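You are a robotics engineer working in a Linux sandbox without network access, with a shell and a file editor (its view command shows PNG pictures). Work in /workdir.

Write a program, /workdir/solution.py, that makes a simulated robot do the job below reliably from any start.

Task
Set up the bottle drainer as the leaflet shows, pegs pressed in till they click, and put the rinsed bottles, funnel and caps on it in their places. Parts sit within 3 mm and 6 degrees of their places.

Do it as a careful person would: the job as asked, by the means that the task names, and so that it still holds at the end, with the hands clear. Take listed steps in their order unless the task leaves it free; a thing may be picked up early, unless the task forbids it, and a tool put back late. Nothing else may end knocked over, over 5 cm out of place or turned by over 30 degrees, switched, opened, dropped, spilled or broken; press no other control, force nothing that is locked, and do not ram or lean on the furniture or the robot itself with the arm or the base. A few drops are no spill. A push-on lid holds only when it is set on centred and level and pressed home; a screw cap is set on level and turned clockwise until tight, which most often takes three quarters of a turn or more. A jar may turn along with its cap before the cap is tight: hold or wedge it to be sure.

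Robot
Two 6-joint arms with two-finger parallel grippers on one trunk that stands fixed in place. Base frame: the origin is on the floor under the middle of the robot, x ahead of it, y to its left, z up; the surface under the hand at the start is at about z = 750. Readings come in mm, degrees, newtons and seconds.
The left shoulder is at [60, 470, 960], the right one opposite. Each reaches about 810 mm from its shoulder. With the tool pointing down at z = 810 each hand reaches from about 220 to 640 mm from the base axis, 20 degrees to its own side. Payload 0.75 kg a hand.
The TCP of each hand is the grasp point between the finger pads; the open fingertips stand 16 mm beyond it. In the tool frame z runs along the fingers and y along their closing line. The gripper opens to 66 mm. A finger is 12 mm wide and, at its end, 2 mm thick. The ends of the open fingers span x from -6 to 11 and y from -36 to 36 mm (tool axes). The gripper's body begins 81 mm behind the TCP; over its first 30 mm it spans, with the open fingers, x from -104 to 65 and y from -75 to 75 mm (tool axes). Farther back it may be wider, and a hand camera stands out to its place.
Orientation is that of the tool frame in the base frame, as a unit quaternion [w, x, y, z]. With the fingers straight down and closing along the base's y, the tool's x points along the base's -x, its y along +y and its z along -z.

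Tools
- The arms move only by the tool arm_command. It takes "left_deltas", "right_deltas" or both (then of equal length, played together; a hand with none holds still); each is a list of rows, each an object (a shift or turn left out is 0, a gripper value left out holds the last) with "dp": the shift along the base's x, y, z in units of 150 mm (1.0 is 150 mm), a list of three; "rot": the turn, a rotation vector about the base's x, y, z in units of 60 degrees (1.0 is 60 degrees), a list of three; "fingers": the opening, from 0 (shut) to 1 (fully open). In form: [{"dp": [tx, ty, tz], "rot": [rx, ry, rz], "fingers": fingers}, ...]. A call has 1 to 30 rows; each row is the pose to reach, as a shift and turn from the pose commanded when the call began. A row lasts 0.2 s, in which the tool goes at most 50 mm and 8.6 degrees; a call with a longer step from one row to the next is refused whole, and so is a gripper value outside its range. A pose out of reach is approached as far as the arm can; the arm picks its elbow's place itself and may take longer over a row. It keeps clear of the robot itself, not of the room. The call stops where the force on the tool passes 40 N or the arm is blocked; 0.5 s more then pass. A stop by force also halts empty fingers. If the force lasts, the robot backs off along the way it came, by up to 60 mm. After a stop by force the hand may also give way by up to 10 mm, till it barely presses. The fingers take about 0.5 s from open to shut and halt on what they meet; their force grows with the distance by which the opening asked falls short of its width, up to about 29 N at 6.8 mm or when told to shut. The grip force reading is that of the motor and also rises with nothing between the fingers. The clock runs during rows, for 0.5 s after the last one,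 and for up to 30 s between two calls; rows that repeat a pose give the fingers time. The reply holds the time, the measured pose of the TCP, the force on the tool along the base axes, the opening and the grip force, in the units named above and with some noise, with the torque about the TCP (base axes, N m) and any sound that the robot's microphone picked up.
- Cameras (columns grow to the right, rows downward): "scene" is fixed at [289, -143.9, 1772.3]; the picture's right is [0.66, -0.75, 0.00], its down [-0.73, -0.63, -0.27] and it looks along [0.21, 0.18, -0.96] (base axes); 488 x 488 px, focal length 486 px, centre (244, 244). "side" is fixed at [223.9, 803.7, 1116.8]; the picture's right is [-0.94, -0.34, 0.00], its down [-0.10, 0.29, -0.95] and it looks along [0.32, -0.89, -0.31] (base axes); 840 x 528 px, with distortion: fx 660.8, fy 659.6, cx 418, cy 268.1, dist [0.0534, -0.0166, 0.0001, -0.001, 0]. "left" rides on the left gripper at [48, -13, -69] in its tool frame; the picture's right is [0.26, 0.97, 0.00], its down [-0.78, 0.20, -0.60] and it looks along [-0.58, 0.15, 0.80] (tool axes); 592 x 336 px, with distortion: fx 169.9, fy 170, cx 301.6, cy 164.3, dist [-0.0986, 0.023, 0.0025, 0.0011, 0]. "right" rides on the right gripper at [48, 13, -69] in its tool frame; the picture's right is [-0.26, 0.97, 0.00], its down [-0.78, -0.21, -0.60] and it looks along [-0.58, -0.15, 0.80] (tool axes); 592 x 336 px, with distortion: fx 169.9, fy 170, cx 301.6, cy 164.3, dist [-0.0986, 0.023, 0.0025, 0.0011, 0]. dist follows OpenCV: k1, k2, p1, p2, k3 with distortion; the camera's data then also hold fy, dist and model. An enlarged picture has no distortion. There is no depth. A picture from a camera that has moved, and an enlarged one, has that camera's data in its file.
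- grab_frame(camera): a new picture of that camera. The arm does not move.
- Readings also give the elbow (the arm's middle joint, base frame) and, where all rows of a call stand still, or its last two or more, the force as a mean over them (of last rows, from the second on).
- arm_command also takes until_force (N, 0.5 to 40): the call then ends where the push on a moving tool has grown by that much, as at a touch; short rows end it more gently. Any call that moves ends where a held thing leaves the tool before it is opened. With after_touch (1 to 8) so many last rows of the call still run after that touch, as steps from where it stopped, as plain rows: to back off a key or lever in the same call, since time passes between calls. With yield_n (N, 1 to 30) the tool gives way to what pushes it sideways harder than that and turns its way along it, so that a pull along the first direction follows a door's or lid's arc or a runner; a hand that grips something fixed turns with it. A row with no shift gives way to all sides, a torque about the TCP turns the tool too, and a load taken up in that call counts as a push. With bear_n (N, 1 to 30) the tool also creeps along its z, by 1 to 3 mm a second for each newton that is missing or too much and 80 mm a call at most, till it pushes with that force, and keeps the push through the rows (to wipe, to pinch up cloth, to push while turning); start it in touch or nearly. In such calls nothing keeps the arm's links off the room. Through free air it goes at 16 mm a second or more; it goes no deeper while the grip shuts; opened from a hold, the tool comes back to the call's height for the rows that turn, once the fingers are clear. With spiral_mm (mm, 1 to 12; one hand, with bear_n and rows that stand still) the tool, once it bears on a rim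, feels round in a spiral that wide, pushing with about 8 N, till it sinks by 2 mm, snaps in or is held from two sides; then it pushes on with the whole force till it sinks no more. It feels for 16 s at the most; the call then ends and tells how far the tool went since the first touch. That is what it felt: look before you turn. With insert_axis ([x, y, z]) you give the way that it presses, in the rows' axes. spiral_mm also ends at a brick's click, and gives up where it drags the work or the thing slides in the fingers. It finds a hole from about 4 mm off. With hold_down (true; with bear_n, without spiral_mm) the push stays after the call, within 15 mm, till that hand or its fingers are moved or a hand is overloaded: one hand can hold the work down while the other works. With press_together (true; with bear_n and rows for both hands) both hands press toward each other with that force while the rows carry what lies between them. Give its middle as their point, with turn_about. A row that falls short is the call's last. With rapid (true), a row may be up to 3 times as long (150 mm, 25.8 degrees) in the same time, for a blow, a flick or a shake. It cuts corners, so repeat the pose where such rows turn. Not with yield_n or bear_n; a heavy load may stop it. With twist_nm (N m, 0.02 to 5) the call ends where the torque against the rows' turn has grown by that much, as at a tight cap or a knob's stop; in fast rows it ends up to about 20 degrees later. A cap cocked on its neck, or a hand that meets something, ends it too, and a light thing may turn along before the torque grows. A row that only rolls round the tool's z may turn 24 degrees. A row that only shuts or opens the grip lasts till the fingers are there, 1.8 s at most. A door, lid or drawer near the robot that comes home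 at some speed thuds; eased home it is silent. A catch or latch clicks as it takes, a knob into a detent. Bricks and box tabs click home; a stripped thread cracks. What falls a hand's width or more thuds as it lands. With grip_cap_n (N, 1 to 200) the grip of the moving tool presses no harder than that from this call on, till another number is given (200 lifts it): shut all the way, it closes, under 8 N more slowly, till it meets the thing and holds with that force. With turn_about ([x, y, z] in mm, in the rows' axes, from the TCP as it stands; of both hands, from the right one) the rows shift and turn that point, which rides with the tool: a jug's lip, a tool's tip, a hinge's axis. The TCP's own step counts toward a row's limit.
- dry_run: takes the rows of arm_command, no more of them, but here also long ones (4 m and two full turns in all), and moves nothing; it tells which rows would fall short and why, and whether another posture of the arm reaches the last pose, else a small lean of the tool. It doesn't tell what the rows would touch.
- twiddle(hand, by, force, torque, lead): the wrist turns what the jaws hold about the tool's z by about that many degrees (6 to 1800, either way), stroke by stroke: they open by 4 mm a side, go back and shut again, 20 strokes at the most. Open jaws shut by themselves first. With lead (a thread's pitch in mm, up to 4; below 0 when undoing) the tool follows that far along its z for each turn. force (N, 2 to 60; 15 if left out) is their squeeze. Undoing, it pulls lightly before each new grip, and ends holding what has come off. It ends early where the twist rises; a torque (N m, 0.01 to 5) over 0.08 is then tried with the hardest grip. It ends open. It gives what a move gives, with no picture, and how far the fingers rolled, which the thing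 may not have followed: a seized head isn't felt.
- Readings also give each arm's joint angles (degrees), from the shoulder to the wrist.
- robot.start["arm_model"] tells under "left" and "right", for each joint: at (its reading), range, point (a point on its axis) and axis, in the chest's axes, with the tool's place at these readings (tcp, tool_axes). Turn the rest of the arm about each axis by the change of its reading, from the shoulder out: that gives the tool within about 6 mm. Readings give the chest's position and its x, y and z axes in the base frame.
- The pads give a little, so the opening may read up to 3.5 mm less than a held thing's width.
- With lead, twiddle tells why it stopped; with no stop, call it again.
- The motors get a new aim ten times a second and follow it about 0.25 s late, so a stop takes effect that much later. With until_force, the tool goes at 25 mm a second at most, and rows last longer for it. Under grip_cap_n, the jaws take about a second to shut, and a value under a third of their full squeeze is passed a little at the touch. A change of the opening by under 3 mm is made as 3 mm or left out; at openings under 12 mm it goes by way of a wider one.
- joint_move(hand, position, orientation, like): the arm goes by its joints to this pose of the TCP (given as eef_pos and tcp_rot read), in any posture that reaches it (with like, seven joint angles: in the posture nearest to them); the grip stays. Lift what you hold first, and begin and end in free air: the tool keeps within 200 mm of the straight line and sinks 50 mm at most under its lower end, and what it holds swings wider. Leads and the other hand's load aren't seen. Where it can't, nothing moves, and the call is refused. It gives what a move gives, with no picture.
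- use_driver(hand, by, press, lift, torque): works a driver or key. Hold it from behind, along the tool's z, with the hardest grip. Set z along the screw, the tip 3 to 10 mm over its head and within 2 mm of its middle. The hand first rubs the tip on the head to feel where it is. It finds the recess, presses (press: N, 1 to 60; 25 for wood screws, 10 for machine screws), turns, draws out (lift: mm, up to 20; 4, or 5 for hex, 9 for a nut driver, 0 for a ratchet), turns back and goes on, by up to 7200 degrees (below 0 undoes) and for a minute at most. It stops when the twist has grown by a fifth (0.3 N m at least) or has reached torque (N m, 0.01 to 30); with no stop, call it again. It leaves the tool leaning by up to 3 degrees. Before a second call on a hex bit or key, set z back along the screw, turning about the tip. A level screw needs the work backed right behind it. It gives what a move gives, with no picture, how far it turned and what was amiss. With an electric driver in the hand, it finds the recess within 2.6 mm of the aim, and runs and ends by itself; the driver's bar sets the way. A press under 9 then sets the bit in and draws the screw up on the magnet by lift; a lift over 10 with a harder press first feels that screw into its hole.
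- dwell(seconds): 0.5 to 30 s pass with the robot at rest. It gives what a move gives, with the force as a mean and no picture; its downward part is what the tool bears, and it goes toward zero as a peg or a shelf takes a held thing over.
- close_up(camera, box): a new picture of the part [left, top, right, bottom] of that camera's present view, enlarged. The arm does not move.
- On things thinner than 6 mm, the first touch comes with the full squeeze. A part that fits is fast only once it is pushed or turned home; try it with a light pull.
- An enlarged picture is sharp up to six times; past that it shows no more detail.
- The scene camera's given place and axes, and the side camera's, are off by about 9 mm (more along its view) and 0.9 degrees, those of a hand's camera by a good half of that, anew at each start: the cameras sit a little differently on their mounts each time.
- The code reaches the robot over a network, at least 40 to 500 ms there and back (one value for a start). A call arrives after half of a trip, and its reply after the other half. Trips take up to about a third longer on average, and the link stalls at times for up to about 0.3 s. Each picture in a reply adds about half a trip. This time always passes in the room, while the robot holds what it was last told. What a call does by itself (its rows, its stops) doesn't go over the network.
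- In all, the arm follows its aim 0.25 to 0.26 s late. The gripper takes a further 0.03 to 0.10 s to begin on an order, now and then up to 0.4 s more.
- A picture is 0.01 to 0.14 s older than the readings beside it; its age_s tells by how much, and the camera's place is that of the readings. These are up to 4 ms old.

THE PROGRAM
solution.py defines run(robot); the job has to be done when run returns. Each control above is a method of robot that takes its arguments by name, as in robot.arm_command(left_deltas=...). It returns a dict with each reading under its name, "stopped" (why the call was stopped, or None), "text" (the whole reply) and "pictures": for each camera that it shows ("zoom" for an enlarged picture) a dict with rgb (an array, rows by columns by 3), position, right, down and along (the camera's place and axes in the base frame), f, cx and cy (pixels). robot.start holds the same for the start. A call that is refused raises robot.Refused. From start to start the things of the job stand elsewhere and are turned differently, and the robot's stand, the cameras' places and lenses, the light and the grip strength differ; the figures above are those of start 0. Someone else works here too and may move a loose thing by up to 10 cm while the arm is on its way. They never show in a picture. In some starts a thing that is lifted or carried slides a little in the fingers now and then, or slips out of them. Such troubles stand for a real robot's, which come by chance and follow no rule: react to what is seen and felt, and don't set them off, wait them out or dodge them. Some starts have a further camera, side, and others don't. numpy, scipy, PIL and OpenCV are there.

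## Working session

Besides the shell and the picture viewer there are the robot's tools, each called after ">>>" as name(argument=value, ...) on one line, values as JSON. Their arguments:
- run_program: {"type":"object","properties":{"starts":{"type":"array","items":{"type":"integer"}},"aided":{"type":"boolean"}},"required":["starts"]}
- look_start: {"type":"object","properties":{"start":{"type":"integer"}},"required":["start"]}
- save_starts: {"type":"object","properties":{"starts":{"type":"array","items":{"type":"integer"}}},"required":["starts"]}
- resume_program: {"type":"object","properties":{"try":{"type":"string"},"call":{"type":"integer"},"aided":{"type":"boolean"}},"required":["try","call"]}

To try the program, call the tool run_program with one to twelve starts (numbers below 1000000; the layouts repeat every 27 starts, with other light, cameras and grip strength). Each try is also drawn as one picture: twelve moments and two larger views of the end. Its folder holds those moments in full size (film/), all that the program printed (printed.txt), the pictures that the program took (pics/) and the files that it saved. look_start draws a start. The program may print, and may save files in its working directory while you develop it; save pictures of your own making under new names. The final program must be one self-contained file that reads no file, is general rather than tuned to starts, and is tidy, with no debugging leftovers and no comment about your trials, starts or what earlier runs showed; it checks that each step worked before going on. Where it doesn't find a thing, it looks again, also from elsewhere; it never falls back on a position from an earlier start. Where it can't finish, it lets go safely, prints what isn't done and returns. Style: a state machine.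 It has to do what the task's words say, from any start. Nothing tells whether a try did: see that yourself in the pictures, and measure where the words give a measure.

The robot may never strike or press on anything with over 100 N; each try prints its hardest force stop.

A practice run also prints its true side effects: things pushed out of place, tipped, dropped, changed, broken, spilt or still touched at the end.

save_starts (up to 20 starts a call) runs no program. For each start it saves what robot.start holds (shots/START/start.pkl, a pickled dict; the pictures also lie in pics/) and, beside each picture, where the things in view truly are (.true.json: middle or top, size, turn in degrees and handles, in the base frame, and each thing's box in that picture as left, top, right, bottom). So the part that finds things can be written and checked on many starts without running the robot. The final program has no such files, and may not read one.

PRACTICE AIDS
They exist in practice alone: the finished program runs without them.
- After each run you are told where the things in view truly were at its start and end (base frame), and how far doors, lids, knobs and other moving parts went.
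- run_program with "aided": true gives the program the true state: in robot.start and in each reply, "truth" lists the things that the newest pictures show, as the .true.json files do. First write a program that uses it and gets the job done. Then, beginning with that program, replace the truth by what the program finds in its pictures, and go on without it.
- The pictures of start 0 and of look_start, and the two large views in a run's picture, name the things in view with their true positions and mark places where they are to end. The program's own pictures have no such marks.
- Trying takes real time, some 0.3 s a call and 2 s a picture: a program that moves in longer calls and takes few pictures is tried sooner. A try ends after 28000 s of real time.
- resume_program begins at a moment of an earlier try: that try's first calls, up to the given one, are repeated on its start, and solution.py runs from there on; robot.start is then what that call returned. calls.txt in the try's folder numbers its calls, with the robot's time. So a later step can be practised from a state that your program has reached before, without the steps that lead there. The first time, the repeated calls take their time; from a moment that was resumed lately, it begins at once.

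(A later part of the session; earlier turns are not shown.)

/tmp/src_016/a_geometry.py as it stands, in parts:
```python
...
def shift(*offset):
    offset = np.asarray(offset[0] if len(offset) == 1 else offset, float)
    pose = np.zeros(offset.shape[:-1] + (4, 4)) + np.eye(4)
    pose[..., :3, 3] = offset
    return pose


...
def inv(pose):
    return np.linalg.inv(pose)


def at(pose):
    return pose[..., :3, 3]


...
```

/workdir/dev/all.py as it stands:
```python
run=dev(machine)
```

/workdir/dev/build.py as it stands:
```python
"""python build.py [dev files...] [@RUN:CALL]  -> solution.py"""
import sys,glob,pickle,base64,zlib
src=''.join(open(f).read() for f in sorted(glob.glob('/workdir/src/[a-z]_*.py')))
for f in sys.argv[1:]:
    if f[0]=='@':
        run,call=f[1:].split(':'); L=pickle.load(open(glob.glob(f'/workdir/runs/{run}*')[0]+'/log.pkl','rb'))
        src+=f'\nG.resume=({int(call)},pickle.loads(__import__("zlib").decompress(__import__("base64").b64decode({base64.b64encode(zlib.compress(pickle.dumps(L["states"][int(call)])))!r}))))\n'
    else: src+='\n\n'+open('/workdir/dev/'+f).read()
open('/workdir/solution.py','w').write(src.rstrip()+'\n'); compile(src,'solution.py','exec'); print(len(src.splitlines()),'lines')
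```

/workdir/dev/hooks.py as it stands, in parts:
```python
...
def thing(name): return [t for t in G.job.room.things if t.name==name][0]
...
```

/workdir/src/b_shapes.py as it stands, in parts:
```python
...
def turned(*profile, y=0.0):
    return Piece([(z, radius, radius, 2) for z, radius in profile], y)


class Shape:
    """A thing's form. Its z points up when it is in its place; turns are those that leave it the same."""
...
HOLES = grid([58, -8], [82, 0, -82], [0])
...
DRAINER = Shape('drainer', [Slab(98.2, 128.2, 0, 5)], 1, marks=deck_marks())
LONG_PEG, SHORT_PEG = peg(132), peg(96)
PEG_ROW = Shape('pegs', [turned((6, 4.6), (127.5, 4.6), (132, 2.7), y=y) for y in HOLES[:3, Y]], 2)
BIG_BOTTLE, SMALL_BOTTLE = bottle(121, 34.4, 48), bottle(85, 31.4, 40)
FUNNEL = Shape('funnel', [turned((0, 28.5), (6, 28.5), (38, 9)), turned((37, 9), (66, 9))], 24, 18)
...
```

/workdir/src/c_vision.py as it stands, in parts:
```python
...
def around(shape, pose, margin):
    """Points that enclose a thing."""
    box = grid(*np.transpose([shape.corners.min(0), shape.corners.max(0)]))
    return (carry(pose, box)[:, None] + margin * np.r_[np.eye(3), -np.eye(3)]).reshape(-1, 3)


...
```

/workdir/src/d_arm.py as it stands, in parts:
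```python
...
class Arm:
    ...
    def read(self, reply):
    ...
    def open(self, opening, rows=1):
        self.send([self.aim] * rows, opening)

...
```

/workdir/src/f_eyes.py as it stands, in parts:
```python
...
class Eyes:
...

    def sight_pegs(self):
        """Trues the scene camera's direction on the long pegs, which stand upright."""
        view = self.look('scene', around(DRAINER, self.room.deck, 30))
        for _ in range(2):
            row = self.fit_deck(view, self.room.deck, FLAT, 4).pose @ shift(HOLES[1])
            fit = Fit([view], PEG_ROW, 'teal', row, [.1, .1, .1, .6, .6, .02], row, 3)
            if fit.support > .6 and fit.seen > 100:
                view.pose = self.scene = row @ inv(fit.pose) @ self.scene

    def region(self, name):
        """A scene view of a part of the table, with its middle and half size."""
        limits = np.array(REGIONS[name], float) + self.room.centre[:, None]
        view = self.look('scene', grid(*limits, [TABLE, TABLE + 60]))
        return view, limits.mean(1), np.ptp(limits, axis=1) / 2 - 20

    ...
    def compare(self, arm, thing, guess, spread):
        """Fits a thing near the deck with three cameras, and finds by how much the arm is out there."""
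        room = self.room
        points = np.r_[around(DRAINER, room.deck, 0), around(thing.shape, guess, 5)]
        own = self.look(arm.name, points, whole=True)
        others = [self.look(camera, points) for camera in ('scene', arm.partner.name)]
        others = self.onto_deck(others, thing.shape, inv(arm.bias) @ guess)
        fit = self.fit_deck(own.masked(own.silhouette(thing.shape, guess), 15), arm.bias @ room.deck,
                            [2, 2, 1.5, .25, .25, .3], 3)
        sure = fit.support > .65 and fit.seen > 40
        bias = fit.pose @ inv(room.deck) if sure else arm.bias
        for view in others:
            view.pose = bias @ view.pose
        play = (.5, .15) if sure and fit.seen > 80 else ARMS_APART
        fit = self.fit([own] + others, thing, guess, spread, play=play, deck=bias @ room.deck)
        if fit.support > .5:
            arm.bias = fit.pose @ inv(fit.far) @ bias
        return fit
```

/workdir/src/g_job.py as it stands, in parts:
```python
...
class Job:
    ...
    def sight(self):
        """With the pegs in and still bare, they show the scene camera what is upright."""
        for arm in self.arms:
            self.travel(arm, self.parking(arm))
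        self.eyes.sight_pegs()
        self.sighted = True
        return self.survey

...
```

```bash
cd /workdir && cat src/g_job.py
```

```text
# ---------------------------------------------------------------- the job

DOWN = np.array([0, 0, -12.0])
MOST_TRIES, MOST_TROUBLES = 8, 40
GENTLY = 14                             # N, the grip on soft things
WELL_SET, TOLERANCE = (2.2, 4), (3, 6)  # mm and degrees


class Job:
    """The state machine. Each state is a method that returns the next one."""

    def __init__(self, robot):
        self.arms = self.right, self.left = Arm(robot, 'right'), Arm(robot, 'left')
        self.right.partner, self.left.partner = self.left, self.right
        self.room = Room(leaflet())
        self.eyes = Eyes(robot, self.arms, self.room)
        self.thing = self.move = None
        self.calibrated = self.sighted = False
        self.troubles = self.reviews = 0

    # ---- what the states have in common

    def parking(self, arm):
        return arm.joints(shift(250, 590 * arm.side, 1090) @ aimed(0, 0))

    def way_to(self, arm, q, opening=None, ahead=()):
        """Waypoints to a posture; an idle hand makes room for it and for the postures ahead."""
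        other = arm.partner
        if not np.isfinite(q).all():
            raise Trouble(f'the {arm.name} arm cannot reach there')
        path, spare = route(self.room, arm, q, opening)
        near = min(gap_between(arm.balls(posture), other.balls()) for posture in (q, *ahead))
        if (spare < 0 or near < 30) and not other.held and np.abs(other.q - self.parking(other)).max() > 5:
            other.follow(route(self.room, other, self.parking(other))[0] + [self.parking(other)])
            path, spare = route(self.room, arm, q, opening)
        if spare < -20:
            raise Trouble(f'there is no free way for the {arm.name} arm')
        arm.trim, arm.bias = np.zeros(6), np.eye(4)
        return path

    def travel(self, arm, q, opening=None):
        if np.abs(q - arm.q).max() > 4:
            arm.follow(self.way_to(arm, q, opening) + [q], opening)

    def approach(self, arm, tool, goal, opening=None):
        """Travels to a pose and comes to rest there, ready to go on toward a goal."""
        path = self.way_to(arm, arm.joints(tool), opening, arm.joints(between(tool, goal, 2)))
        onward = at(goal) - at(tool)
        arm.settle(tool, 15 * onward / norm(onward), rounds=1, path=path, opening=opening)

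    def station(self, worker, ways, points):
        """Puts the idle hand's camera where it sees some points from the side, clear of the working hand."""
        watcher = worker.partner
        for q in outposts(self.room, worker, ways, points)[:8]:
            if np.abs(q - watcher.q).max() < 4:
                return
            path, spare = route(self.room, watcher, q, OPEN)
            if spare >= 0:
                return watcher.follow(path + [q] * 3, OPEN)
        watcher.follow(route(self.room, watcher, self.parking(watcher))[0] + [self.parking(watcher)])

    def grasp(self, move, guess, giver=None):
        """Looks at the thing from close by and closes the fingers on it."""
        arm, thing, eyes = move.arm, self.thing, self.eyes
        tool = guess @ move.grip
        self.approach(arm, tool @ shift(0, 0, -STANDOFF * (2 if giver else 1)), tool, roomy(thing.shape))
        if giver:
            arm.steer(giver.load() @ move.grip @ shift(0, 0, -STANDOFF), 10)
            views = [eyes.look(hand.name, around(thing.shape, giver.load(), 12)) for hand in (giver, arm)]
            fit = eyes.fit(views, thing, giver.load(), IN_HAND, 8, ARMS_APART)
        else:
            views = [eyes.look(arm.name, around(thing.shape, guess, 12))]
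            fit = eyes.fit(views, thing, guess, RESTING)
            fit = fit if fit.support > .6 else eyes.fit(views, thing, guess, LEANING, 9)
        if fit.support < .5:
            raise Trouble(f'the {thing.name} is not where it was')
        tool = fit.far @ move.grip
        arm.steer(tool @ shift(0, 0, -30))
        arm.steer(tool)
        self.close_on(arm, fit.far, move.grip)

    def close_on(self, arm, pose, grip):
        """Closes the fingers, which brings the thing to the middle between them."""
        thing = self.thing
        arm.close(GENTLY if thing.shape.soft else 200)
        if not arm.holds(thing.shape):
            raise Trouble(f'the fingers did not close on the {thing.name}')
        arm.held, arm.grip = thing, inv(arm.tool()) @ pose
        arm.grip[Y, 3] -= at(arm.grip @ shift(0, 0, at(grip @ shift(1.5, 0, 6))[Z]))[Y]

    def release(self, arm, distance=STANDOFF):
        arm.open(loose(arm.held.shape), rows=2)
        arm.held = None
        arm.glide(-distance * arm.tool()[:3, Z])

    def place(self):
        """The pose that the thing is to have, as the working arm meets it."""
        return self.move.arm.bias @ self.room.deck @ self.thing.place

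    def over_place(self, height):
        """The tool's pose with the held thing at some height over its place."""
        grip, turns = inv(self.move.arm.grip), self.thing.shape.turns
        turn = turns[np.argmin(norm(untwist(turns @ grip @ inv(self.move.grip))[:, 3:]))]
        return shift(0, 0, height) @ self.place() @ turn @ grip

    def offset(self, mark=0.0):
        """Where a point on the held thing's axis is, from where it belongs."""
        return at(inv(self.place() @ shift(0, 0, mark)) @ self.move.arm.load() @ shift(0, 0, mark))

    def measure(self):
        """Finds where the deck is and how the thing sits in the fingers; tells by how much it has slid."""
        arm, thing = self.move.arm, self.thing
        if not arm.holds(thing.shape):
            raise Trouble(f'the {thing.name} has left the fingers')
        fit = self.eyes.compare(arm, thing, arm.load(), IN_HAND)
        if fit.support < .5:
            raise Trouble(f'the {thing.name} is not to be made out in the fingers')
        slide = norm(carry(fit.pose, thing.shape.corners) - carry(arm.load(), thing.shape.corners)).max()
        arm.grip = inv(arm.tool()) @ fit.pose
        return slide

    def centre(self, height, mark, within):
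        """Brings a point on the held thing's axis over its place, till the pictures confirm it."""
        arm = self.move.arm
        for leeway in (1, 1, 1.3, 1.6, 2):
            miss = change(arm.tool(), self.over_place(height))
            if norm(miss[:3]) > 3.5 or norm(miss[3:]) > 1.2:
                arm.steer(self.over_place(height), 4)
            arm.creep(self.over_place(height), at(arm.grip @ shift(0, 0, mark)), .6 * within)
            if self.measure() < 2.5 * leeway and norm(self.offset(mark)[:2]) < within * leeway:
                return
        raise Trouble(f'the {self.thing.name} does not come to rest over its place')

    # ---- the states

    def start(self):
        for arm in self.arms:
            arm.rest_at(arm.q - [0, 12, 0, 0, 0, 0])
            arm.follow([self.parking(arm) - [0, 12, 0, 0, 0, 0], self.parking(arm)], OPEN)
        return self.survey

    def survey(self):
        """Finds the drainer, the trays and the parts in the scene camera's pictures."""
        if self.room.deck is not None:
            for arm in self.arms:
                self.travel(arm, self.parking(arm))
        if not self.eyes.find_drainer():
            raise Trouble('the drainer is not to be seen')
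        self.eyes.find_parts()
        return self.choose if self.calibrated else self.calibrate

    def calibrate(self):
        """Each hand's camera looks at the deck from several postures, which shows its arm's errors."""
        eyes, room, sightings, deck = self.eyes, self.room, [], self.room.deck
        for arm in self.arms:
            q, _ = lookouts(room, arm, at(deck), (230, 290, 360), 42)
            count = 0
            for posture in telling_postures(arm, q, deck, 6):
                arm.follow(self.way_to(arm, posture) + [posture] * 3, OPEN)
                doubt = 18 if count > 1 else 45
                view = eyes.look(arm.name, around(DRAINER, deck, doubt))
                fit = eyes.search_deck(view, at(deck), (doubt + 10,) * 2, yaw(deck) + np.arange(-8, 9, 4),
                                       [20, 20, 15, 4, 4, 5])
                if fit.support > .6:
                    doubts = inv(fit.information[:6, :6]) + np.diag([.3, .3, .3, .05, .05, .05]) ** 2
                    sightings.append((arm, arm.q, inv(view.pose) @ fit.pose, np.linalg.cholesky(inv(doubts)).T))
                    deck, misses = fit_errors(self.arms, sightings, deck)
                    count += 1
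            if count < 4 or (misses > 4).sum() > 1:
                raise Trouble(f'the {arm.name} camera did not see the drainer well')
            if arm is self.right:
                self.travel(arm, self.parking(arm))
        correction = deck @ inv(room.deck)
        eyes.scene = correction @ eyes.scene
        room.move(correction)
        self.calibrated = True
        return self.draw_near if room.deck[X, 3] > 550 else self.choose

    def draw_near(self):
        """Pulls a drainer that stands at the end of the arms' reach a little nearer, by its front wall."""
        arm, room = self.right, self.room
        tilts, rolls = grid([15, 22, 30, 38, 45], [0, 180]).T
        tools = shift(np.outer(8.5 * np.sin(np.radians(tilts)) - 5.5, [0, 0, 1])) @ aimed(90, tilts, rolls)
        tools = room.deck @ shift(-93, 0, 0) @ tools @ shift(-1.5, 0, -16)
        tool = tools[np.argmin(strain(arm.joints(shift(0, 0, LIFT) @ tools)) + tilts / 100)]
        self.approach(arm, shift(0, 0, LIFT) @ tool, tool, 26)
        arm.settle(shift(0, 0, LIFT) @ tool, DOWN)
        arm.steer(tool)
        arm.close()
        arm.glide(-44 * room.deck[:3, X], pace=4)
        arm.ease()
        arm.open(26)
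        arm.glide([0, 0, LIFT])
        return self.survey

    def choose(self):
        """Goes on with the first part of the leaflet that is not in its place."""
        for arm in self.arms:
            if arm.held:
                self.thing, self.move = arm.held, Move(0, arm, inv(arm.grip))
                return self.align if arm.held.tries < MOST_TRIES else self.put_back
        due = [thing for thing in self.room.things if not thing.done and thing.tries < MOST_TRIES
               and (thing.base is None or thing.base.done)]
        self.thing = due[0] if due else None
        if self.thing is None:
            return self.review
        if self.thing.shape.kind in ('funnel', 'bottle') and not self.sighted:
            return self.sight
        if self.thing.seat is None:
            self.room.allot(self.thing)
        return self.fetch

    def sight(self):
        """With the pegs in and still bare, they show the scene camera what is upright."""
        for arm in self.arms:
            self.travel(arm, self.parking(arm))
        self.eyes.sight_pegs()
        self.sighted = True
        return self.survey

    def fetch(self):
        thing, room = self.thing, self.room
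        if room.pose(thing) is None:
            raise Trouble(f'the {thing.name} is not to be seen')
        self.move, passing = room.fetching(self.arms, thing)
        arm, lift = self.move.arm, LIFT if thing.seat is None else hover_height(thing) + 8
        self.grasp(self.move, room.pose(thing))
        thing.home, thing.pose, thing.seat, thing.slot = arm.load(), None, None, None
        arm.glide([0, 0, lift])
        if not passing:
            return self.align
        return self.relay if thing.shape is FUNNEL else self.hand_over

    def hand_over(self):
        """One hand gives the thing to the other in the air."""
        thing, giver = self.thing, self.move.arm
        first = Move(0, giver, inv(giver.grip))
        finals = self.room.final_grips(giver.partner, thing)
        pose, second = self.room.meeting(thing, first, second_grips(thing.shape, first, finals)[:6] if finals else [])
        q = giver.joints(pose @ first.grip)
        giver.follow(self.way_to(giver, q) + [q] * 3)
        self.grasp(second, giver.load(), giver)
        self.move = second
        self.release(giver, 2 * STANDOFF)
        return self.align

    def relay(self):
        """One hand leaves the thing on the table for the other."""
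        arm = self.move.arm
        self.put_down(self.room.relay(self.thing, Move(0, arm, inv(arm.grip)),
                                      self.room.final_grips(arm.partner, self.thing)))
        return self.fetch

    def put_down(self, tool):
        arm = self.move.arm
        self.approach(arm, shift(0, 0, LIFT) @ tool, tool)
        arm.settle(shift(0, 0, LIFT) @ tool, DOWN)
        arm.steer(tool)
        self.thing.pose = arm.load()
        self.release(arm)

    def put_back(self):
        """Returns a thing that cannot be set to where it came from."""
        arm, thing = self.move.arm, self.thing
        move = self.room.takes(arm, thing, inv(arm.grip)[None], thing.home)[0]
        self.put_down(thing.home @ move.grip)
        return self.choose

    def align(self):
        """Brings the held thing to rest straight over its place."""
        arm, thing, room = self.move.arm, self.thing, self.room
        self.move, hover = room.sets(arm, thing, inv(arm.grip)[None])[0], hover_height(thing)
        if not np.isfinite(self.move.cost):
            return self.relay if thing.shape is FUNNEL else self.hand_over
        ways = np.array([self.over_place(height) for height in (hover + 12, hover / 2, self.move.drop)])
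        self.approach(arm, ways[0], ways[-1])
        self.station(arm, ways, carry(ways @ arm.grip, np.outer(np.linspace(0, thing.shape.top, 4), [0, 0, 1])))
        self.measure()
        fits_in = thing.shape.kind in ('peg', 'rail')
        self.centre(hover, thing.shape.corners[:, Z].min(), 1.0 if fits_in else 2.0)
        return {'peg': self.press, 'rail': self.lay}.get(thing.shape.kind, self.lower)

    def press(self):
        """Presses a peg home, till it is heard to snap in."""
        arm, thing = self.move.arm, self.thing
        arm.sounds, point = '', at(self.place())
        aims = arm.commands(arm.line(arm.tool(), self.over_place(4), 3))
        arm.push(np.r_[aims, aims[[-1] * 3]], point, [0] * len(aims) + [2, 3, 3])
        entered = self.offset()[Z] < 9.5
        for forces in ([6, 8, 10, 12, 12], [14, 16, 16], [18, 20, 22, 22]) if entered else ():
            if 'snap' not in arm.sounds:
                arm.push(aims[-1], point, forces)
        arm.ease()
        if 'snap' not in arm.sounds:
            raise Trouble(f'the {thing.name} did not snap in')
        thing.seat, thing.done = thing.place, True
        self.release(arm)
        return self.choose

    def lay(self):
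        """Lets the rail down into its trough, and wiggles it in where it catches on the edge."""
        arm, thing, point = self.move.arm, self.thing, at(self.place())
        aims = arm.commands(arm.line(arm.tool(), self.over_place(0), 3))
        arm.push(np.r_[aims, aims[[-1] * 3]], point, [0] * len(aims) + [1, 2, 2])
        phase = np.linspace(0, 2 * np.pi, 17)[1:, None]
        wiggle = np.sin(phase * [2, 0, 1, 0, 0, 3]) * [.6, 0, .7, 0, 0, .9]
        for size in (.7, 1.2):
            if self.offset()[Z] > 1.5:
                arm.push(aims[-1] + size * wiggle, point, [2] * len(wiggle))
        seated = self.offset()[Z] < 1.5
        arm.ease()
        if not seated:
            raise Trouble(f'the {thing.name} did not go down into its trough')
        return self.let_go

    def lower(self):
        """Brings a bottle, the funnel or a cap down over its peg or stud."""
        arm, thing = self.move.arm, self.thing
        hover, end = hover_height(thing), self.move.drop
        for height in (hover - 24, end + 40, end + 12) if thing.shape is not CAP else ():
            if end < height < self.offset()[Z] - 2:
                arm.steer(self.over_place(height))
                if thing.shape.kind == 'bottle' and height == hover - 24:
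                    self.measure()
                if self.offset()[Z] > height + 7 or norm(self.offset()[:2]) > 7:
                    raise Trouble(f'the {thing.name} did not go down over its peg')
        return self.set_down

    def set_down(self):
        """The last millimetres: nothing guides a bottle or a cap, so it is centred by sight."""
        arm, thing, end = self.move.arm, self.thing, self.move.drop
        if thing.shape is not FUNNEL:
            self.centre(3, thing.shape.top, 1.0)
        if self.offset()[Z] > end + 4:
            arm.steer(self.over_place(end + 1.5))
        if self.offset()[Z] > end + 7:
            raise Trouble(f'the {thing.name} did not go down into its place')
        return self.let_go

    def let_go(self):
        arm, thing = self.move.arm, self.thing
        thing.seat = thing.place @ level(inv(self.place()) @ arm.load(), 0)
        self.release(arm)
        return self.check

    def check(self):
        """Looks at how the thing sits, now that it is let go."""
        arm, thing, room = self.move.arm, self.thing, self.room
        fit = self.eyes.compare(arm, thing, arm.bias @ room.pose(thing), SEATED)
        if fit.support < .4:
            thing.seat = None
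            raise Trouble(f'the {thing.name} is not in its place')
        thing.seat = inv(arm.bias @ room.deck) @ fit.pose
        thing.done = all(np.less(thing.miss(), WELL_SET if thing.shape.soft and thing.tries < 3 else TOLERANCE))
        thing.tries += not thing.done
        near = thing.shape.soft and thing.miss()[0] < 14 and thing.tries < MOST_TRIES
        return self.adjust if near and not thing.done else self.choose

    def adjust(self):
        """Takes a bottle or cap that sits askew once more, without lifting it off its peg or stud."""
        arm, thing = self.move.arm, self.thing
        pose, grip = arm.bias @ self.room.pose(thing), inv(arm.grip)
        arm.steer(pose @ grip @ shift(0, 0, -28))
        arm.steer(pose @ grip)
        self.close_on(arm, pose, grip)
        thing.seat = None
        arm.glide([0, 0, 6], 3)
        self.measure()
        return self.set_down

    def review(self):
        return self.finish

    def recover(self):
        """After a step that failed: frees the hands, then looks anew."""
        self.troubles += 1
        if self.thing:
            self.thing.tries += 1
        for arm in self.arms:
            if arm.held and (not arm.holds(arm.held.shape) or arm.held is self.move.arm.held and arm is not self.move.arm):
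                arm.held = None
            if not arm.held and arm.opening < OPEN - 3:
                arm.open(min(OPEN, arm.opening + 16))
                arm.glide(-STANDOFF * arm.tool()[:3, Z])
        if self.troubles >= MOST_TROUBLES:
            return self.finish
        for arm in self.arms:
            if arm.held:
                self.thing, self.move = arm.held, Move(0, arm, inv(arm.grip))
                found, offset = self.eyes.find_drainer(), self.offset()
                if norm(offset[:2]) < 60 and offset[Z] < hover_height(self.thing) + 10:
                    arm.glide([0, 0, hover_height(self.thing) + 15 - offset[Z]])
                return self.choose if found else self.survey
        if self.room.deck is not None:
            self.eyes.find_drainer()
        return self.survey

    def finish(self):
        for arm in self.arms:
            self.travel(arm, self.parking(arm))
        undone = [thing.name for thing in self.room.things if not thing.done]
        print('Not done: ' + ', '.join(undone) if undone else 'The drainer is set up and loaded.')


def run(robot):
    job = Job(robot)
    state = job.start
    while state:
        try:
            state = state()
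        except (Trouble, robot.Refused) as trouble:
            print(f'{state.__name__}: {trouble}')
            state = job.recover if job.troubles < MOST_TROUBLES + 3 else None
```

```bash
cd /workdir && python - <<'EOF'
import re
def sub(f,a,b):
    s=open(f).read(); assert s.count(a)==1,(f,a,s.count(a)); open(f,'w').write(s.replace(a,b))
sub('src/b_shapes.py',"PEG_ROW = Shape('pegs', [turned((6, 4.6), (127.5, 4.6), (132, 2.7), y=y) for y in HOLES[:3, Y]], 2)\n","")
s=open('src/f_eyes.py').read(); i=s.index('    def sight_pegs'); j=s.index('    def region'); open('src/f_eyes.py','w').write(s[:i]+s[j:])
s=open('src/g_job.py').read(); i=s.index('    def sight(self)'); j=s.index('    def fetch'); open('src/g_job.py','w').write(s[:i]+s[j:])
sub('src/g_job.py',"self.calibrated = self.sighted = False","self.calibrated = False")
sub('src/g_job.py',"""        if self.thing.shape.kind in ('funnel', 'bottle') and not self.sighted:
            return self.sight
""","")
sub('src/f_eyes.py',"""        room = self.room
        points = np.r_[around(DRAINER, room.deck, 0), around(thing.shape, guess, 5)]
""","""        room = self.room
        arm.bias = shift(at(guess) - at(inv(arm.bias) @ guess))
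        points = np.r_[around(DRAINER, room.deck, 0), around(thing.shape, guess, 5)]
""")
EOF
cat dev/sim.py; cat dev/logv.py; ls runs
```

```text
"""Kinematic stand-in for the simulator, for logic tests: python sim.py START (runs ../solution.py)"""
import sys,os,pickle,numpy as np,cv2,time
sys.path.insert(0,'/workdir/dev')
from fake import *
COL=dict(teal=(.25,.6,.61),green=(.33,.56,.29),orange=(.9,.5,.25),pink=(.85,.53,.62),purple=(.51,.37,.65),yellow=(.9,.75,.25),red=(.5,.17,.15),white=(1,1,1),grey=(.5,.5,.52))
class Refused(Exception): pass
class Sim:
    Refused=Refused
    def __init__(s,start,events=()):
        st=load(start); s.start=st; s.rng=np.random.default_rng(start); s.room=Room(leaflet()); tr=truth(start)
        for k in range(27,2000000,27):
            if len(tr)>=16: break
        fill(s.room,tr); s.t=0; s.n=0; s.events=dict(events)
        f=[t for t in s.room.things if t.name=='funnel'][0].pose
        for t in s.room.things:
            if t.pose is None:
                off={'pink':(-8,149,17),'green':(-8,74,17),'yellow':(-163,149,15.5),'orange':(-163,74,15.5),'purple':(-163,-1,15.5)}.get(t.colour)
                rail=s.room.things[3].pose
                t.pose=f@shift(*off)@spin(Y,-90)@shift(0,0,-t.shape.top/2) if off else max([rail@shift(-66,y,0) for y in(96,48,0,-48,-96)],key=lambda p:min([norm(at(p)-at(o.pose)) for o in s.room.things if o.shape is CAP and o.pose is not None]+[99]))
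        s.tray=level(s.room.things[3].pose,TRAY_RIM)@shift(-7,0,0); s.dark=level(f,TRAY_RIM)@shift(-78,75,0); s.holder=level(s.room.things[3].pose,770)@shift(62,0,0)
        s.arms={h:Arm(s,h) for h in('left','right')}
        for a in s.arms.values(): a.errors=s.rng.normal(size=15)*ARM_FREEDOM*.6; a.cmd=a.shoulder@links(a.q)[-1]
        s.scene=camera_pose(st['pictures']['scene'])@twist(s.rng.normal(size=6)*[4,4,7,.5,.5,.5]); s.clicked=set(); s.deckgrip=None
    def reply(s,stopped=None,text=''):
        r=dict(stopped=stopped,time=s.t,text=text)
        for h,a in s.arms.items():
            T=a.shoulder@links(a.q)[-1]
            r.update({h+'_eef_pos':list(at(T)+s.rng.normal(size=3)*.1),h+'_tcp_rot':list(np.roll(Rotation.from_matrix(T[:3,:3]).as_quat(),1).round(3)),h+'_opening':a.opening,h+'_joint angles':list(np.insert(a.q*[-a.side,1,1,-a.side,1,-a.side],2,0).round(1)),h+'_ft_force':[0,0,0],h+'_wrist_torque':[0,0,0],h+'_finger_force':0})
        return r
    def step(s,a,T,fingers):
        qc=angles(inv(a.shoulder)@T); text=''
        if not np.isfinite(qc).all(): print('SIM out of reach',a.name); return ''
        sg,bd=give(a.q); mid=qc+sg; q=np.clip(a.q,mid-bd*.9,mid+bd*.9); t=a.held
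        if t and t.shape.kind in('peg','rail'):
            rel=lambda q: at(inv(s.room.deck@t.place)@a.tool(q)@a.grip)
            if norm(rel(a.q)[:2])<6 and rel(q)[Z]<0:
                deep=-rel(q)[Z]; q=a.q+(q-a.q)*0; q=a.joints(shift(0,0,-rel(a.q)[Z]+.01)@a.tool())
                if deep>14 and t.shape.kind=='peg' and t.name not in s.clicked: s.clicked.add(t.name); text='heard: snap'; print('SIM click',t.name,rel(q))
        a.q=q
        if s.deckgrip and s.deckgrip[0] is a: s.room.deck=level(a.tool()@s.deckgrip[1],DECK)
        if t: t.pose=a.tool()@a.grip
        if fingers is not None:
            want=fingers*OPEN
            if (t and want>t.shape.width):
                a.held=None
                if not any(b.held is t for b in s.arms.values()): s.land(t)
            if s.deckgrip and s.deckgrip[0] is a and want>10: s.deckgrip=None
            if not a.held and want<a.opening:
                for o in s.room.things:
                    p=at(inv(s.room.pose(o))@a.tool()@shift(1.5,0,6))
                    if norm(p[:2])<7 and 0<p[Z]<o.shape.top+2 and want<o.shape.width<a.opening+1:
                        o.pose,o.seat=s.room.pose(o),None; a.held,a.grip=o,inv(a.tool())@o.pose; print('SIM grasp',o.name,p)
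                p=at(inv(s.room.deck)@a.tool()@shift(1.5,0,12))
                if abs(p[X]+93)<6 and p[Z]<5 and want<10: s.deckgrip=(a,inv(a.tool())@s.room.deck)
            a.opening=a.held.shape.width-1.5 if a.held else 9 if s.deckgrip and s.deckgrip[0] is a else want
        g=clearances(s.room.solids(*[b.held for b in s.arms.values()]),a.balls(load=False,opening=a.opening+3)).min()
        o=gap_between(s.arms['left'].balls(load=False),s.arms['right'].balls(load=False))
        if (g<-1 and not s.deckgrip) or o<2: print('SIM COLLISION',a.name,s.n,round(g,1),round(o,1),at(a.tool()))
        return text
    def land(s,t):
        for o in s.room.things:
            rel=inv(s.room.deck@o.place)@t.pose
            if o.shape is t.shape and norm(at(rel)[:2])<6 and at(rel)[Z]<60 and rel[Z,Z]>.9:
                t.seat=o.place@level(rel,0); print('SIM set',t.name,at(rel),'yaw %.1f tilt %.1f'%(yaw(rel),np.degrees(np.arccos(rel[Z,Z])))); return
        c=carry(t.pose,[t.shape.middle])[0]; R=attitudes(t.shape,TABLE)[0] if t.shape.kind!='peg' else shift(0,0,TABLE+6.5)@spin(Z,40)@spin(Y,-90)
        m=carry(R,[t.shape.middle])[0]; t.pose=shift(c[X]-m[X],c[Y]-m[Y],0)@R; print('SIM dropped',t.name,c)
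    def arm_command(s,**k):
        h='left' if 'left_deltas' in k else 'right'; a=s.arms[h]; rows=k[h+'_deltas']; C=last=a.cmd; text=''; s.n+=1
        assert 1<=len(rows)<=30
        for r in rows:
            T=moved(C,np.r_[np.array(r['dp'])*150,np.array(r['rot'])*60]); d=change(last,T); last=T
            assert norm(d[:3])<=50 and norm(d[3:])<=8.6,d
            text+=s.step(a,T,r.get('fingers')); s.t+=.2
        a.cmd=T; s.t+=.8
        if s.n in s.events: s.events[s.n](s)
        return s.reply(text=text)
    def joint_move(s,hand,position,orientation,like):
        a=s.arms[hand]; T=shift(position); T[:3,:3]=Rotation.from_quat(np.roll(orientation,-1)).as_matrix(); a.cmd=T; s.step(a,T,None); s.t+=2.5; return s.reply()
    def render(s,cam,box):
        p={k:v for k,v in s.start['pictures'][cam].items() if k not in('dist','rgb')}; H,W=s.start['pictures'][cam]['rgb'].shape[:2]
        if box is not None:
            assert box[0]>=0 and box[1]>=0 and box[2]<=W and box[3]<=H,box
            z=W/(box[2]-box[0]); p.update(f=p['f']*z,fy=p['f']*z,cx=(p['cx']-box[0])*z,cy=(p['cy']-box[1])*z)
        big=dict(p,f=p['f']*2,fy=p.get('fy',p['f'])*2,cx=p['cx']*2,cy=p['cy']*2,rgb=np.zeros((2*H,2*W,3),np.uint8))
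        v=View(big,s.scene if cam=='scene' else s.arms[cam].camera(),1); im=v.raw; im[:]=np.array([.65,.44,.19])*210
        def hull(P,c):
            u,d=v.project(P)
            if (d>12).sum()>2: cv2.fillConvexPoly(im,cv2.convexHull(np.round(u[d>12]*16).astype(np.int32)),tuple(np.array(c)*210.),shift=4)
        D=s.room.deck; hull(carry(s.tray,PARTS_TRAY.corners),(.35,.48,.73)); hull(carry(s.dark,BOTTLE_TRAY.corners),(.25,.25,.26)); hull(carry(s.holder,HOLDER.corners),(.25,.25,.26))
        hull(carry(D,np.r_[DRAINER.corners,DRAINER.corners-[0,0,25]]),(.5,.44,.4)); hull(carry(D,DRAINER.corners),(1,1,1)); a=np.arange(48)*np.pi/24; ring=np.c_[np.cos(a),np.sin(a),0*a]
        for h in HOLES:
            for r,c in((10.2,.45),(8,1),(4.4,.3)): hull(carry(D,h+r*ring),(c,)*3)
        for y in np.outer([1,-1],[27.8,41,54.2]).ravel(): hull(carry(D,grid(np.linspace(-39,87,20),[y-2,y+2],[0])),(.68,)*3)
        items=[(carry(s.room.pose(t),pc.corners),COL[t.colour] if t.shape is not CAP or cam=='scene' else(.8,.8,.8),t.shape is RAIL) for t in s.room.things for pc in t.shape.pieces]
        sph=grid([-1,0,1],[-1,0,1],[-1,0,1]); sph=sph[norm(sph)>0]; sph/=norm(sph)[:,None]
        items+=[(b[:3]+b[3]*sph,(.2,.2,.2),False) for x in s.arms.values() for b in x.balls(load=False) if norm(b[:3]-at(v.pose))>b[3]+25]
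        for P,c,low in sorted(items,key=lambda i:-norm(i[0].mean(0)-at(v.pose))-150*i[2]): hull(P,c)
        p['rgb']=np.clip(cv2.GaussianBlur(cv2.resize(im,(W,H),interpolation=cv2.INTER_AREA),(0,0),.7)+s.rng.normal(size=(H,W,3))*2,0,255).astype(np.uint8); s.t+=.4; s.n+=1
        return p
    def grab_frame(s,camera): return dict(pictures={camera:s.render(camera,None)})
    def close_up(s,camera,box): return dict(pictures={'zoom':s.render(camera,box)})
if __name__=='__main__':
    import importlib.util
    os.makedirs('/tmp/simrun',exist_ok=True); os.chdir('/tmp/simrun')
    spec=importlib.util.spec_from_file_location('solution','/workdir/solution.py'); m=importlib.util.module_from_spec(spec); spec.loader.exec_module(m)
    s=Sim(int(sys.argv[1])); t=time.time(); m.run(s)
    print('SIM end: time %.0f calls %d cpu %.0f; unplaced'%(s.t,s.n,time.time()-t),[t.name for t in s.room.things if t.seat is None])
    if '-e' in sys.argv:
        for a in s.arms.values(): print(a.name,a.errors)
"""python logv.py RUN f82 f85 v30 ... : draws fits (f) or plain views (v) of a run's log into v/log.png"""
from lib import *
def getlog(run):
    d=glob.glob(f'/workdir/runs/{run}*')[0] if not os.path.isdir(run) else run
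    return pickle.load(open(d+'/log.pkl','rb'))
def mkview(L,i,pose=None,hidden=None,white=(212,212,192)):
    d=L['views'][i]; v=View.__new__(View); v.raw=cv2.imdecode(d['jpg'],1); v.lens=d['lens']; v.pose=d['pose'] if pose is None else pose
    v.rgb=(v.raw/np.asarray(white)).astype(np.float32); v.size=np.array(v.raw.shape[1::-1]); v.camera=d['camera']
    v.hidden=np.zeros(v.raw.shape[:2],np.uint8) if hidden is None else cv2.imdecode(hidden,0); return v
def fitviews(L,k): return [mkview(L,*x) for x in L['fits'][k]['views']]
def crop(im,v,shape,pose,scale,m=25):
    u,d=v.project(carry(pose,shape.corners)); u=u[d>12]*scale
    if not len(u): return im
    lo=np.clip(u.min(0)-m*scale,0,np.array(im.shape[1::-1])-20).astype(int); hi=np.maximum(np.clip(u.max(0)+m*scale,0,im.shape[1::-1]).astype(int),lo+20); return im[lo[1]:hi[1],lo[0]:hi[0]]
def fitsize(im,W=640,H=480):
    s=min(W/im.shape[1],H/im.shape[0]); return cv2.resize(im,None,fx=s,fy=s,interpolation=cv2.INTER_AREA if s<1 else cv2.INTER_CUBIC)
def dots(im,v,shape,pose,scale,col):
    P,n=outline(v,shape,pose,True)
    if len(P):
        for u in (v.project(carry(pose,P))[0]+.5)*scale-.5: cv2.circle(im,(int(round(u[0])),int(round(u[1]))),0 if scale<2 else 1,col,-1)
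def show(v,shape,poses,label='',whole=False,W=640,H=480):
    u,d=v.project(carry(poses[0][0],shape.corners)); u=np.clip(u[d>12],0,v.size)
    ext=v.size if whole or not len(u) else np.minimum(np.ptp(u,axis=0)+50,v.size); s=min(W/ext[0],H/ext[1],4)
    im=draw(v,[],s)
    for p,c in poses: dots(im,v,shape,p,s,c)
    if not whole: im=crop(im,v,shape,poses[0][0],s)
    im=np.ascontiguousarray(im[:H,:W]); cv2.putText(im,label,(3,14),0,.5,(255,255,0),1); return im
if __name__=='__main__':
    L=getlog(sys.argv[1]); ims=[]; args=[a for a in sys.argv[2:] if a[0]!='-']; n=2 if len(args)<=3 else 3; W,H=(640,440) if n==2 else (500,380)
    for a in args:
        k=int(a[1:])
        if a[0] in 'fF':
            f=L['fits'][k]; sh=globals()[f['shape']]
            for v in fitviews(L,k): ims.append(show(v,sh,[(f['pose'],(255,0,0))]+([(f['guess'],(0,0,255))] if '-g' in sys.argv else []),f'{a} {v.camera} {f["support"]:.2f}',a[0]=='F',W,H))
        else:
            v=mkview(L,k); im=fitsize(draw(v,[]),W,H); cv2.putText(im,f'{a} n{L["views"][k]["n"]} {v.camera}',(3,14),0,.5,(255,255,0),1); ims.append(im)
    save('/workdir/v/log.png',tile(ims,min(n,len(ims)))); print(len(L['views']),'views',len(L['fits']),'fits')
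003_start7
004_start7
006_start13
007_start13
007_start22
008_start13
008_start22
009_start13
010_start13
011_start13
012_start13
013_start13
014_start13
014_start7
015_start13
016_start13
016_start19
016_start7
017_start13
```

```bash
cd /workdir/dev && python build.py hooks.py all.py && (time python sim.py 13 2>&1 | tail -30) && cd .. && ls runs/017_start13 && tail -5 runs/017_start13/printed.txt
```

```text
1803 lines
SIM grasp right short peg [ 0.67 -1.19 36.23]
SIM click right short peg [-1.63 -0.98  0.01]
SIM set right short peg [-1.63 -0.98  0.01] yaw 45.0 tilt 0.5
SIM grasp funnel [-0.92 -0.72 59.82]
SIM set funnel [ 0.33 -0.78 13.45] yaw -32.6 tilt 0.4
SIM grasp green bottle [-1.03  0.19 76.03]
SIM grasp green bottle [  0.44   0.17 106.33]
SIM set green bottle [-0.57 -0.67  3.72] yaw -1.1 tilt 0.6
SIM grasp pink bottle [-0.56  0.13 94.67]
SIM set pink bottle [-0.08  0.09  3.57] yaw -179.1 tilt 0.3
SIM grasp purple bottle [-0.68 -0.32 70.78]
SIM set purple bottle [-0.55  0.43  3.23] yaw -178.9 tilt 0.4
SIM grasp orange bottle [-0.36 -0.37 70.74]
SIM set orange bottle [ 0.44 -0.12  3.84] yaw 178.9 tilt 0.2
SIM grasp yellow bottle [-0.67 -0.08 36.45]
SIM grasp yellow bottle [ 0.73  0.1  70.49]
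SIM set yellow bottle [-0.7  -1.58  2.76] yaw -1.9 tilt 1.0
SIM grasp cap 1 [-0.09  0.72 13.54]
SIM set cap 1 [ 0.32 -0.07  2.9 ] yaw 135.4 tilt 0.7
SIM grasp cap 2 [-0.75  0.19 13.52]
SIM set cap 2 [-0.45  0.27  3.15] yaw 45.5 tilt 0.5
SIM grasp cap 3 [ 0.17  0.44 13.66]
SIM set cap 3 [-0.37  0.13  2.9 ] yaw 135.5 tilt 0.8
SIM grasp cap 4 [ 0.11  0.44 13.76]
SIM set cap 4 [-0.2   0.11  3.21] yaw 120.4 tilt 0.8
SIM grasp cap 5 [ 0.1   0.27 13.64]
SIM set cap 5 [ 0.1  -0.43  2.89] yaw 150.3 tilt 1.1
The drainer is set up and loaded.
SUMMARY done 18/18; 
SIM end: time 853 calls 524 cpu 68; unplaced []
calls.txt
film
film.png
log.pkl
out.pkl
pics
printed.txt
solution.py
trace.txt
SUMMARY done 0/18; 
real	1m8.736s
user	1m10.211s
sys	0m0.971s
```

>>> run_program(starts=[0,1,2,3,4,6,8,10,13,15,18,19], aided=true)

```text
start 0: the program ran to its end; ended at 1250 s after 809 calls; force stops 0; side effects: dry cap1 is still touched; picture: runs/018_start0/film.png
truly, at the start (base frame, mm): bottle drainer middle [557.0, 4.0, 762.0], turned -94.0 degrees; cap rail middle [478.0, -284.0, 768.0], turned -86.0 degrees; rinsed pink bottle middle [613.0, 357.0, 771.0], turned -89.0 degrees; rinsed cap middle [420.0, -184.0, 763.0], turned -108.0 degrees; rinsed green bottle middle [613.0, 282.0, 771.0], turned -89.0 degrees; rinsed cap middle [401.0, -259.0, 763.0], turned -147.0 degrees; rinsed orange bottle middle [458.0, 281.0, 769.0], turned -89.0 degrees; rinsed cap middle [609.0, -331.0, 759.0], turned -34.0 degrees; rinsed purple bottle middle [459.0, 206.0, 769.0], turned -89.0 degrees; rinsed cap middle [415.0, -336.0, 763.0], turned -86.0 degrees; rinsed yellow bottle middle [458.0, 356.0, 769.0], turned -89.0 degrees; rinsed cap middle [419.0, -384.0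, 763.0], turned -86.0 degrees; small funnel middle [621.0, 209.0, 787.0], turned -89.0 degrees; long peg middle [532.0, -179.0, 830.0], turned -86.0 degrees; long peg middle [535.0, -219.0, 830.0], turned -86.0 degrees; long peg middle [538.0, -259.0, 830.0], turned -86.0 degrees
truly, at the end (base frame, mm): bottle drainer middle [522.0, 1.0, 762.0], turned -95.0 degrees; cap rail middle [452.0, 6.0, 776.0], turned -94.0 degrees; rinsed pink bottle middle [587.0, 77.0, 845.0], turned 83.0 degrees; rinsed cap middle [458.0, 93.0, 787.0], turned -171.0 degrees; rinsed green bottle middle [573.0, -85.0, 845.0], turned -96.0 degrees; rinsed cap middle [455.0, 50.0, 816.0], turned 89.0 degrees; rinsed orange bottle middle [521.0, 83.0, 827.0], turned 83.0 degrees; rinsed cap middle [609.0, -331.0, 759.0], turned -34.0 degrees; rinsed purple bottle middle [514.0, 2.0, 827.0], turned 87.0 degrees; rinsed cap middle [416.0, -336.0, 763.0], turned -86.0 degrees; rinsed yellow bottle middle [507.0, -80.0, 826.0], turned -95.0 degrees; rinsed cap middle [420.0, -384.0, 763.0], turned -86.0 degrees; small funnel middle [581.0, -5.0, 803.0], turned -152.0 degrees; long peg middle [587.0, 78.0, 830.0], turned 99.0 degrees; long peg middle [580.0, -4.0, 830.0], turned 26.0 degrees; long peg middle [573.0, -84.0, 830.0], turned -48.0 degrees
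SUMMARY done 13/18; 82 press left long peg: the left long peg did not snap in | 169 press right long peg: the right long peg did not snap in | 184 press right long peg: the right long peg did not snap in | 227 lay cap rail: the cap rail did not go down into its trough | 319 press right short peg: the right short peg did not snap in | 377 hand_over green bottle: the green bottle is not where it was | 387 hand_over green bottle: the green bottle is not where it was | 397 hand_over green bottle: the green bottle is not where it was | 432 lower green bottle: the green bottle did not go down over its peg | 491 redo green bottle [3.42 2.38] | 507 redo green bottle [3.17 1.47] | 527 redo green bottle [3.52 2.24] | 544 redo green bottle [4.04 2.46] | 615 redo purple bottle [1.93 4.95] | 718 fetch cap 1: the cap 1 is not where it was | 796 align cap 2: the cap 2 is not to be made out in the fingers | 803 align cap 2: the cap 2 is not to be made out in the fingers | 809 align cap 2: the cap 2 is not to be made out in the fingers

start 1: the program ran to its end; ended at 832 s after 597 calls; force stops 0; side effects: dry cap0 is still touched; dry cap0 does not stay where it was left; picture: runs/018_start1/film.png
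truly, at the start (base frame, mm): bottle drainer middle [413.0, 5.0, 762.0], turned -96.0 degrees; cap rail middle [348.0, -290.0, 768.0], turned -90.0 degrees; rinsed pink bottle middle [448.0, 357.0, 771.0], turned -89.0 degrees; rinsed cap middle [282.0, -194.0, 763.0], turned -90.0 degrees; rinsed green bottle middle [449.0, 282.0, 771.0], turned -89.0 degrees; rinsed cap middle [270.0, -267.0, 763.0], turned 16.0 degrees; rinsed orange bottle middle [294.0, 281.0, 769.0], turned -89.0 degrees; rinsed cap middle [279.0, -340.0, 763.0], turned -165.0 degrees; rinsed purple bottle middle [295.0, 206.0, 769.0], turned -89.0 degrees; rinsed cap middle [458.0, -274.0, 759.0], turned -76.0 degrees; rinsed yellow bottle middle [294.0, 356.0, 769.0], turned -89.0 degrees; rinsed cap middle [282.0, -386.0, 763.0], turned -90.0 degrees; small funnel middle [457.0, 209.0, 787.0], turned -89.0 degrees; long peg middle [410.0, -190.0, 830.0], turned -90.0 degrees; long peg middle [410.0, -230.0, 830.0], turned -90.0 degrees; long peg middle [410.0, -270.0, 830.0], turned -90.0 degrees
truly, at the end (base frame, mm): bottle drainer middle [413.0, 5.0, 762.0], turned -96.0 degrees; cap rail middle [343.0, 13.0, 776.0], turned -96.0 degrees; rinsed pink bottle middle [448.0, 358.0, 771.0], turned -89.0 degrees; rinsed cap middle [351.0, 98.0, 818.0], turned 152.0 degrees; rinsed green bottle middle [462.0, -81.0, 845.0], turned 86.0 degrees; rinsed cap middle [269.0, -269.0, 763.0], turned 16.0 degrees; rinsed orange bottle middle [413.0, 88.0, 827.0], turned 84.0 degrees; rinsed cap middle [278.0, -342.0, 763.0], turned -166.0 degrees; rinsed purple bottle middle [405.0, 5.0, 827.0], turned 83.0 degrees; rinsed cap middle [458.0, -274.0, 759.0], turned -76.0 degrees; rinsed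 yellow bottle middle [396.0, -75.0, 827.0], turned -99.0 degrees; rinsed cap middle [280.0, -388.0, 763.0], turned -91.0 degrees; small funnel middle [470.0, -2.0, 803.0], turned -123.0 degrees; long peg middle [479.0, 81.0, 830.0], turned -20.0 degrees; long peg middle [471.0, -1.0, 830.0], turned -48.0 degrees; long peg middle [462.0, -82.0, 830.0], turned -50.0 degrees
SUMMARY done 12/18; 128 lay cap rail: the cap rail did not go down into its trough | 283 redo green bottle [2.32 0.77] | 304 redo green bottle [2.58 1.18] | 336 align pink bottle: the pink bottle is not to be made out in the fingers | 342 align pink bottle: the pink bottle is not to be made out in the fingers | 348 align pink bottle: the pink bottle is not to be made out in the fingers | 354 align pink bottle: the pink bottle is not to be made out in the fingers | 360 align pink bottle: the pink bottle is not to be made out in the fingers | 366 align pink bottle: the pink bottle is not to be made out in the fingers | 372 align pink bottle: the pink bottle is not to be made out in the fingers | 378 align pink bottle: the pink bottle is not to be made out in the fingers | 547 set_down cap 1: the cap 1 is not to be made out in the fingers | 567 align cap 1: the cap 1 is not to be made out in the fingers | 583 align cap 1: the cap 1 is not to be made out in the fingers | 597 align cap 1: the cap 1 is not to be made out in the fingers

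start 2: the program ran to its end; ended at 883 s after 551 calls; force stops 0; side effects: dry yellow is still touched; picture: runs/018_start2/film.png
truly, at the start (base frame, mm): bottle drainer middle [395.0, 50.0, 762.0], turned -90.0 degrees; cap rail middle [343.0, -246.0, 768.0], turned -93.0 degrees; rinsed pink bottle middle [446.0, 424.0, 771.0], turned -87.0 degrees; rinsed cap middle [282.0, -147.0, 763.0], turned -93.0 degrees; rinsed green bottle middle [450.0, 349.0, 771.0], turned -87.0 degrees; rinsed cap middle [280.0, -195.0, 763.0], turned -93.0 degrees; rinsed orange bottle middle [295.0, 341.0, 769.0], turned -87.0 degrees; rinsed cap middle [278.0, -243.0, 763.0], turned -93.0 degrees; rinsed purple bottle middle [299.0, 267.0, 769.0], turned -87.0 degrees; rinsed cap middle [275.0, -291.0, 763.0], turned -93.0 degrees; rinsed yellow bottle middle [291.0, 416.0, 769.0], turned -87.0 degrees; rinsed cap middle [273.0, -339.0, 763.0], turned -93.0 degrees; small funnel middle [461.0, 276.0, 787.0], turned -87.0 degrees; long peg middle [410.0, -149.0, 830.0], turned -93.0 degrees; long peg middle [408.0, -189.0, 830.0], turned -93.0 degrees; long peg middle [406.0, -229.0, 830.0], turned -93.0 degrees
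truly, at the end (base frame, mm): bottle drainer middle [395.0, 50.0, 762.0], turned -90.0 degrees; cap rail middle [325.0, 51.0, 776.0], turned -90.0 degrees; rinsed pink bottle middle [453.0, 132.0, 845.0], turned 90.0 degrees; rinsed cap middle [282.0, -148.0, 763.0], turned -93.0 degrees; rinsed green bottle middle [452.0, -32.0, 845.0], turned 90.0 degrees; rinsed cap middle [279.0, -196.0, 763.0], turned -93.0 degrees; rinsed orange bottle middle [295.0, 341.0, 769.0], turned -87.0 degrees; rinsed cap middle [277.0, -244.0, 763.0], turned -93.0 degrees; rinsed purple bottle middle [386.0, 50.0, 826.0], turned -94.0 degrees; rinsed cap middle [275.0, -292.0, 763.0], turned -93.0 degrees; rinsed yellow bottle middle [392.0, -36.0, 938.0], turned -91.0 degrees; rinsed cap middle [272.0, -340.0, 763.0], turned -93.0 degrees; small funnel middle [451.0, 51.0, 803.0], turned 5.0 degrees; long peg middle [453.0, 132.0, 830.0], turned 15.0 degrees; long peg middle [452.0, 50.0, 830.0], turned 31.0 degrees; long peg middle [453.0, -33.0, 830.0], turned -60.0 degrees
SUMMARY done 11/18; 301 redo green bottle [2.4  1.26] | 323 redo green bottle [2.5 1.5] | 429 fetch orange bottle: no hand can bring the orange bottle to its place | 439 fetch orange bottle: no hand can bring the orange bottle to its place | 445 fetch orange bottle: no hand can bring the orange bottle to its place | 451 fetch orange bottle: no hand can bring the orange bottle to its place | 457 fetch orange bottle: no hand can bring the orange bottle to its place | 463 fetch orange bottle: no hand can bring the orange bottle to its place | 469 fetch orange bottle: no hand can bring the orange bottle to its place | 475 fetch orange bottle: no hand can bring the orange bottle to its place | 542 set_down yellow bottle: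 the yellow bottle does not come to rest over its place | 545 hand_over yellow bottle: the hands cannot meet to pass the yellow bottle | 547 hand_over yellow bottle: the hands cannot meet to pass the yellow bottle | 549 hand_over yellow bottle: the hands cannot meet to pass the yellow bottle | 551 hand_over yellow bottle: the hands cannot meet to pass the yellow bottle

start 3: the program ran to its end; ended at 1040 s after 725 calls; force stops 0; side effects: none; picture: runs/018_start3/film.png
truly, at the start (base frame, mm): bottle drainer middle [447.0, -89.0, 762.0], turned -87.0 degrees; cap rail middle [397.0, -392.0, 768.0], turned -90.0 degrees; rinsed pink bottle middle [509.0, 261.0, 771.0], turned -91.0 degrees; rinsed cap middle [508.0, -346.0, 759.0], turned 63.0 degrees; rinsed green bottle middle [508.0, 186.0, 771.0], turned -91.0 degrees; rinsed cap middle [331.0, -344.0, 763.0], turned -90.0 degrees; rinsed orange bottle middle [353.0, 190.0, 769.0], turned -91.0 degrees; rinsed cap middle [331.0, -392.0, 763.0], turned -90.0 degrees; rinsed purple bottle middle [351.0, 115.0, 769.0], turned -91.0 degrees; rinsed cap middle [284.0, -240.0, 759.0], turned 44.0 degrees; rinsed yellow bottle middle [354.0, 265.0, 769.0], turned -91.0 degrees; rinsed cap middle [331.0, -488.0, 763.0], turned -90.0 degrees; small funnel middle [514.0, 112.0, 787.0], turned -91.0 degrees; long peg middle [458.0, -292.0, 830.0], turned -90.0 degrees; long peg middle [459.0, -332.0, 830.0], turned -90.0 degrees; long peg middle [459.0, -372.0, 830.0], turned -90.0 degrees
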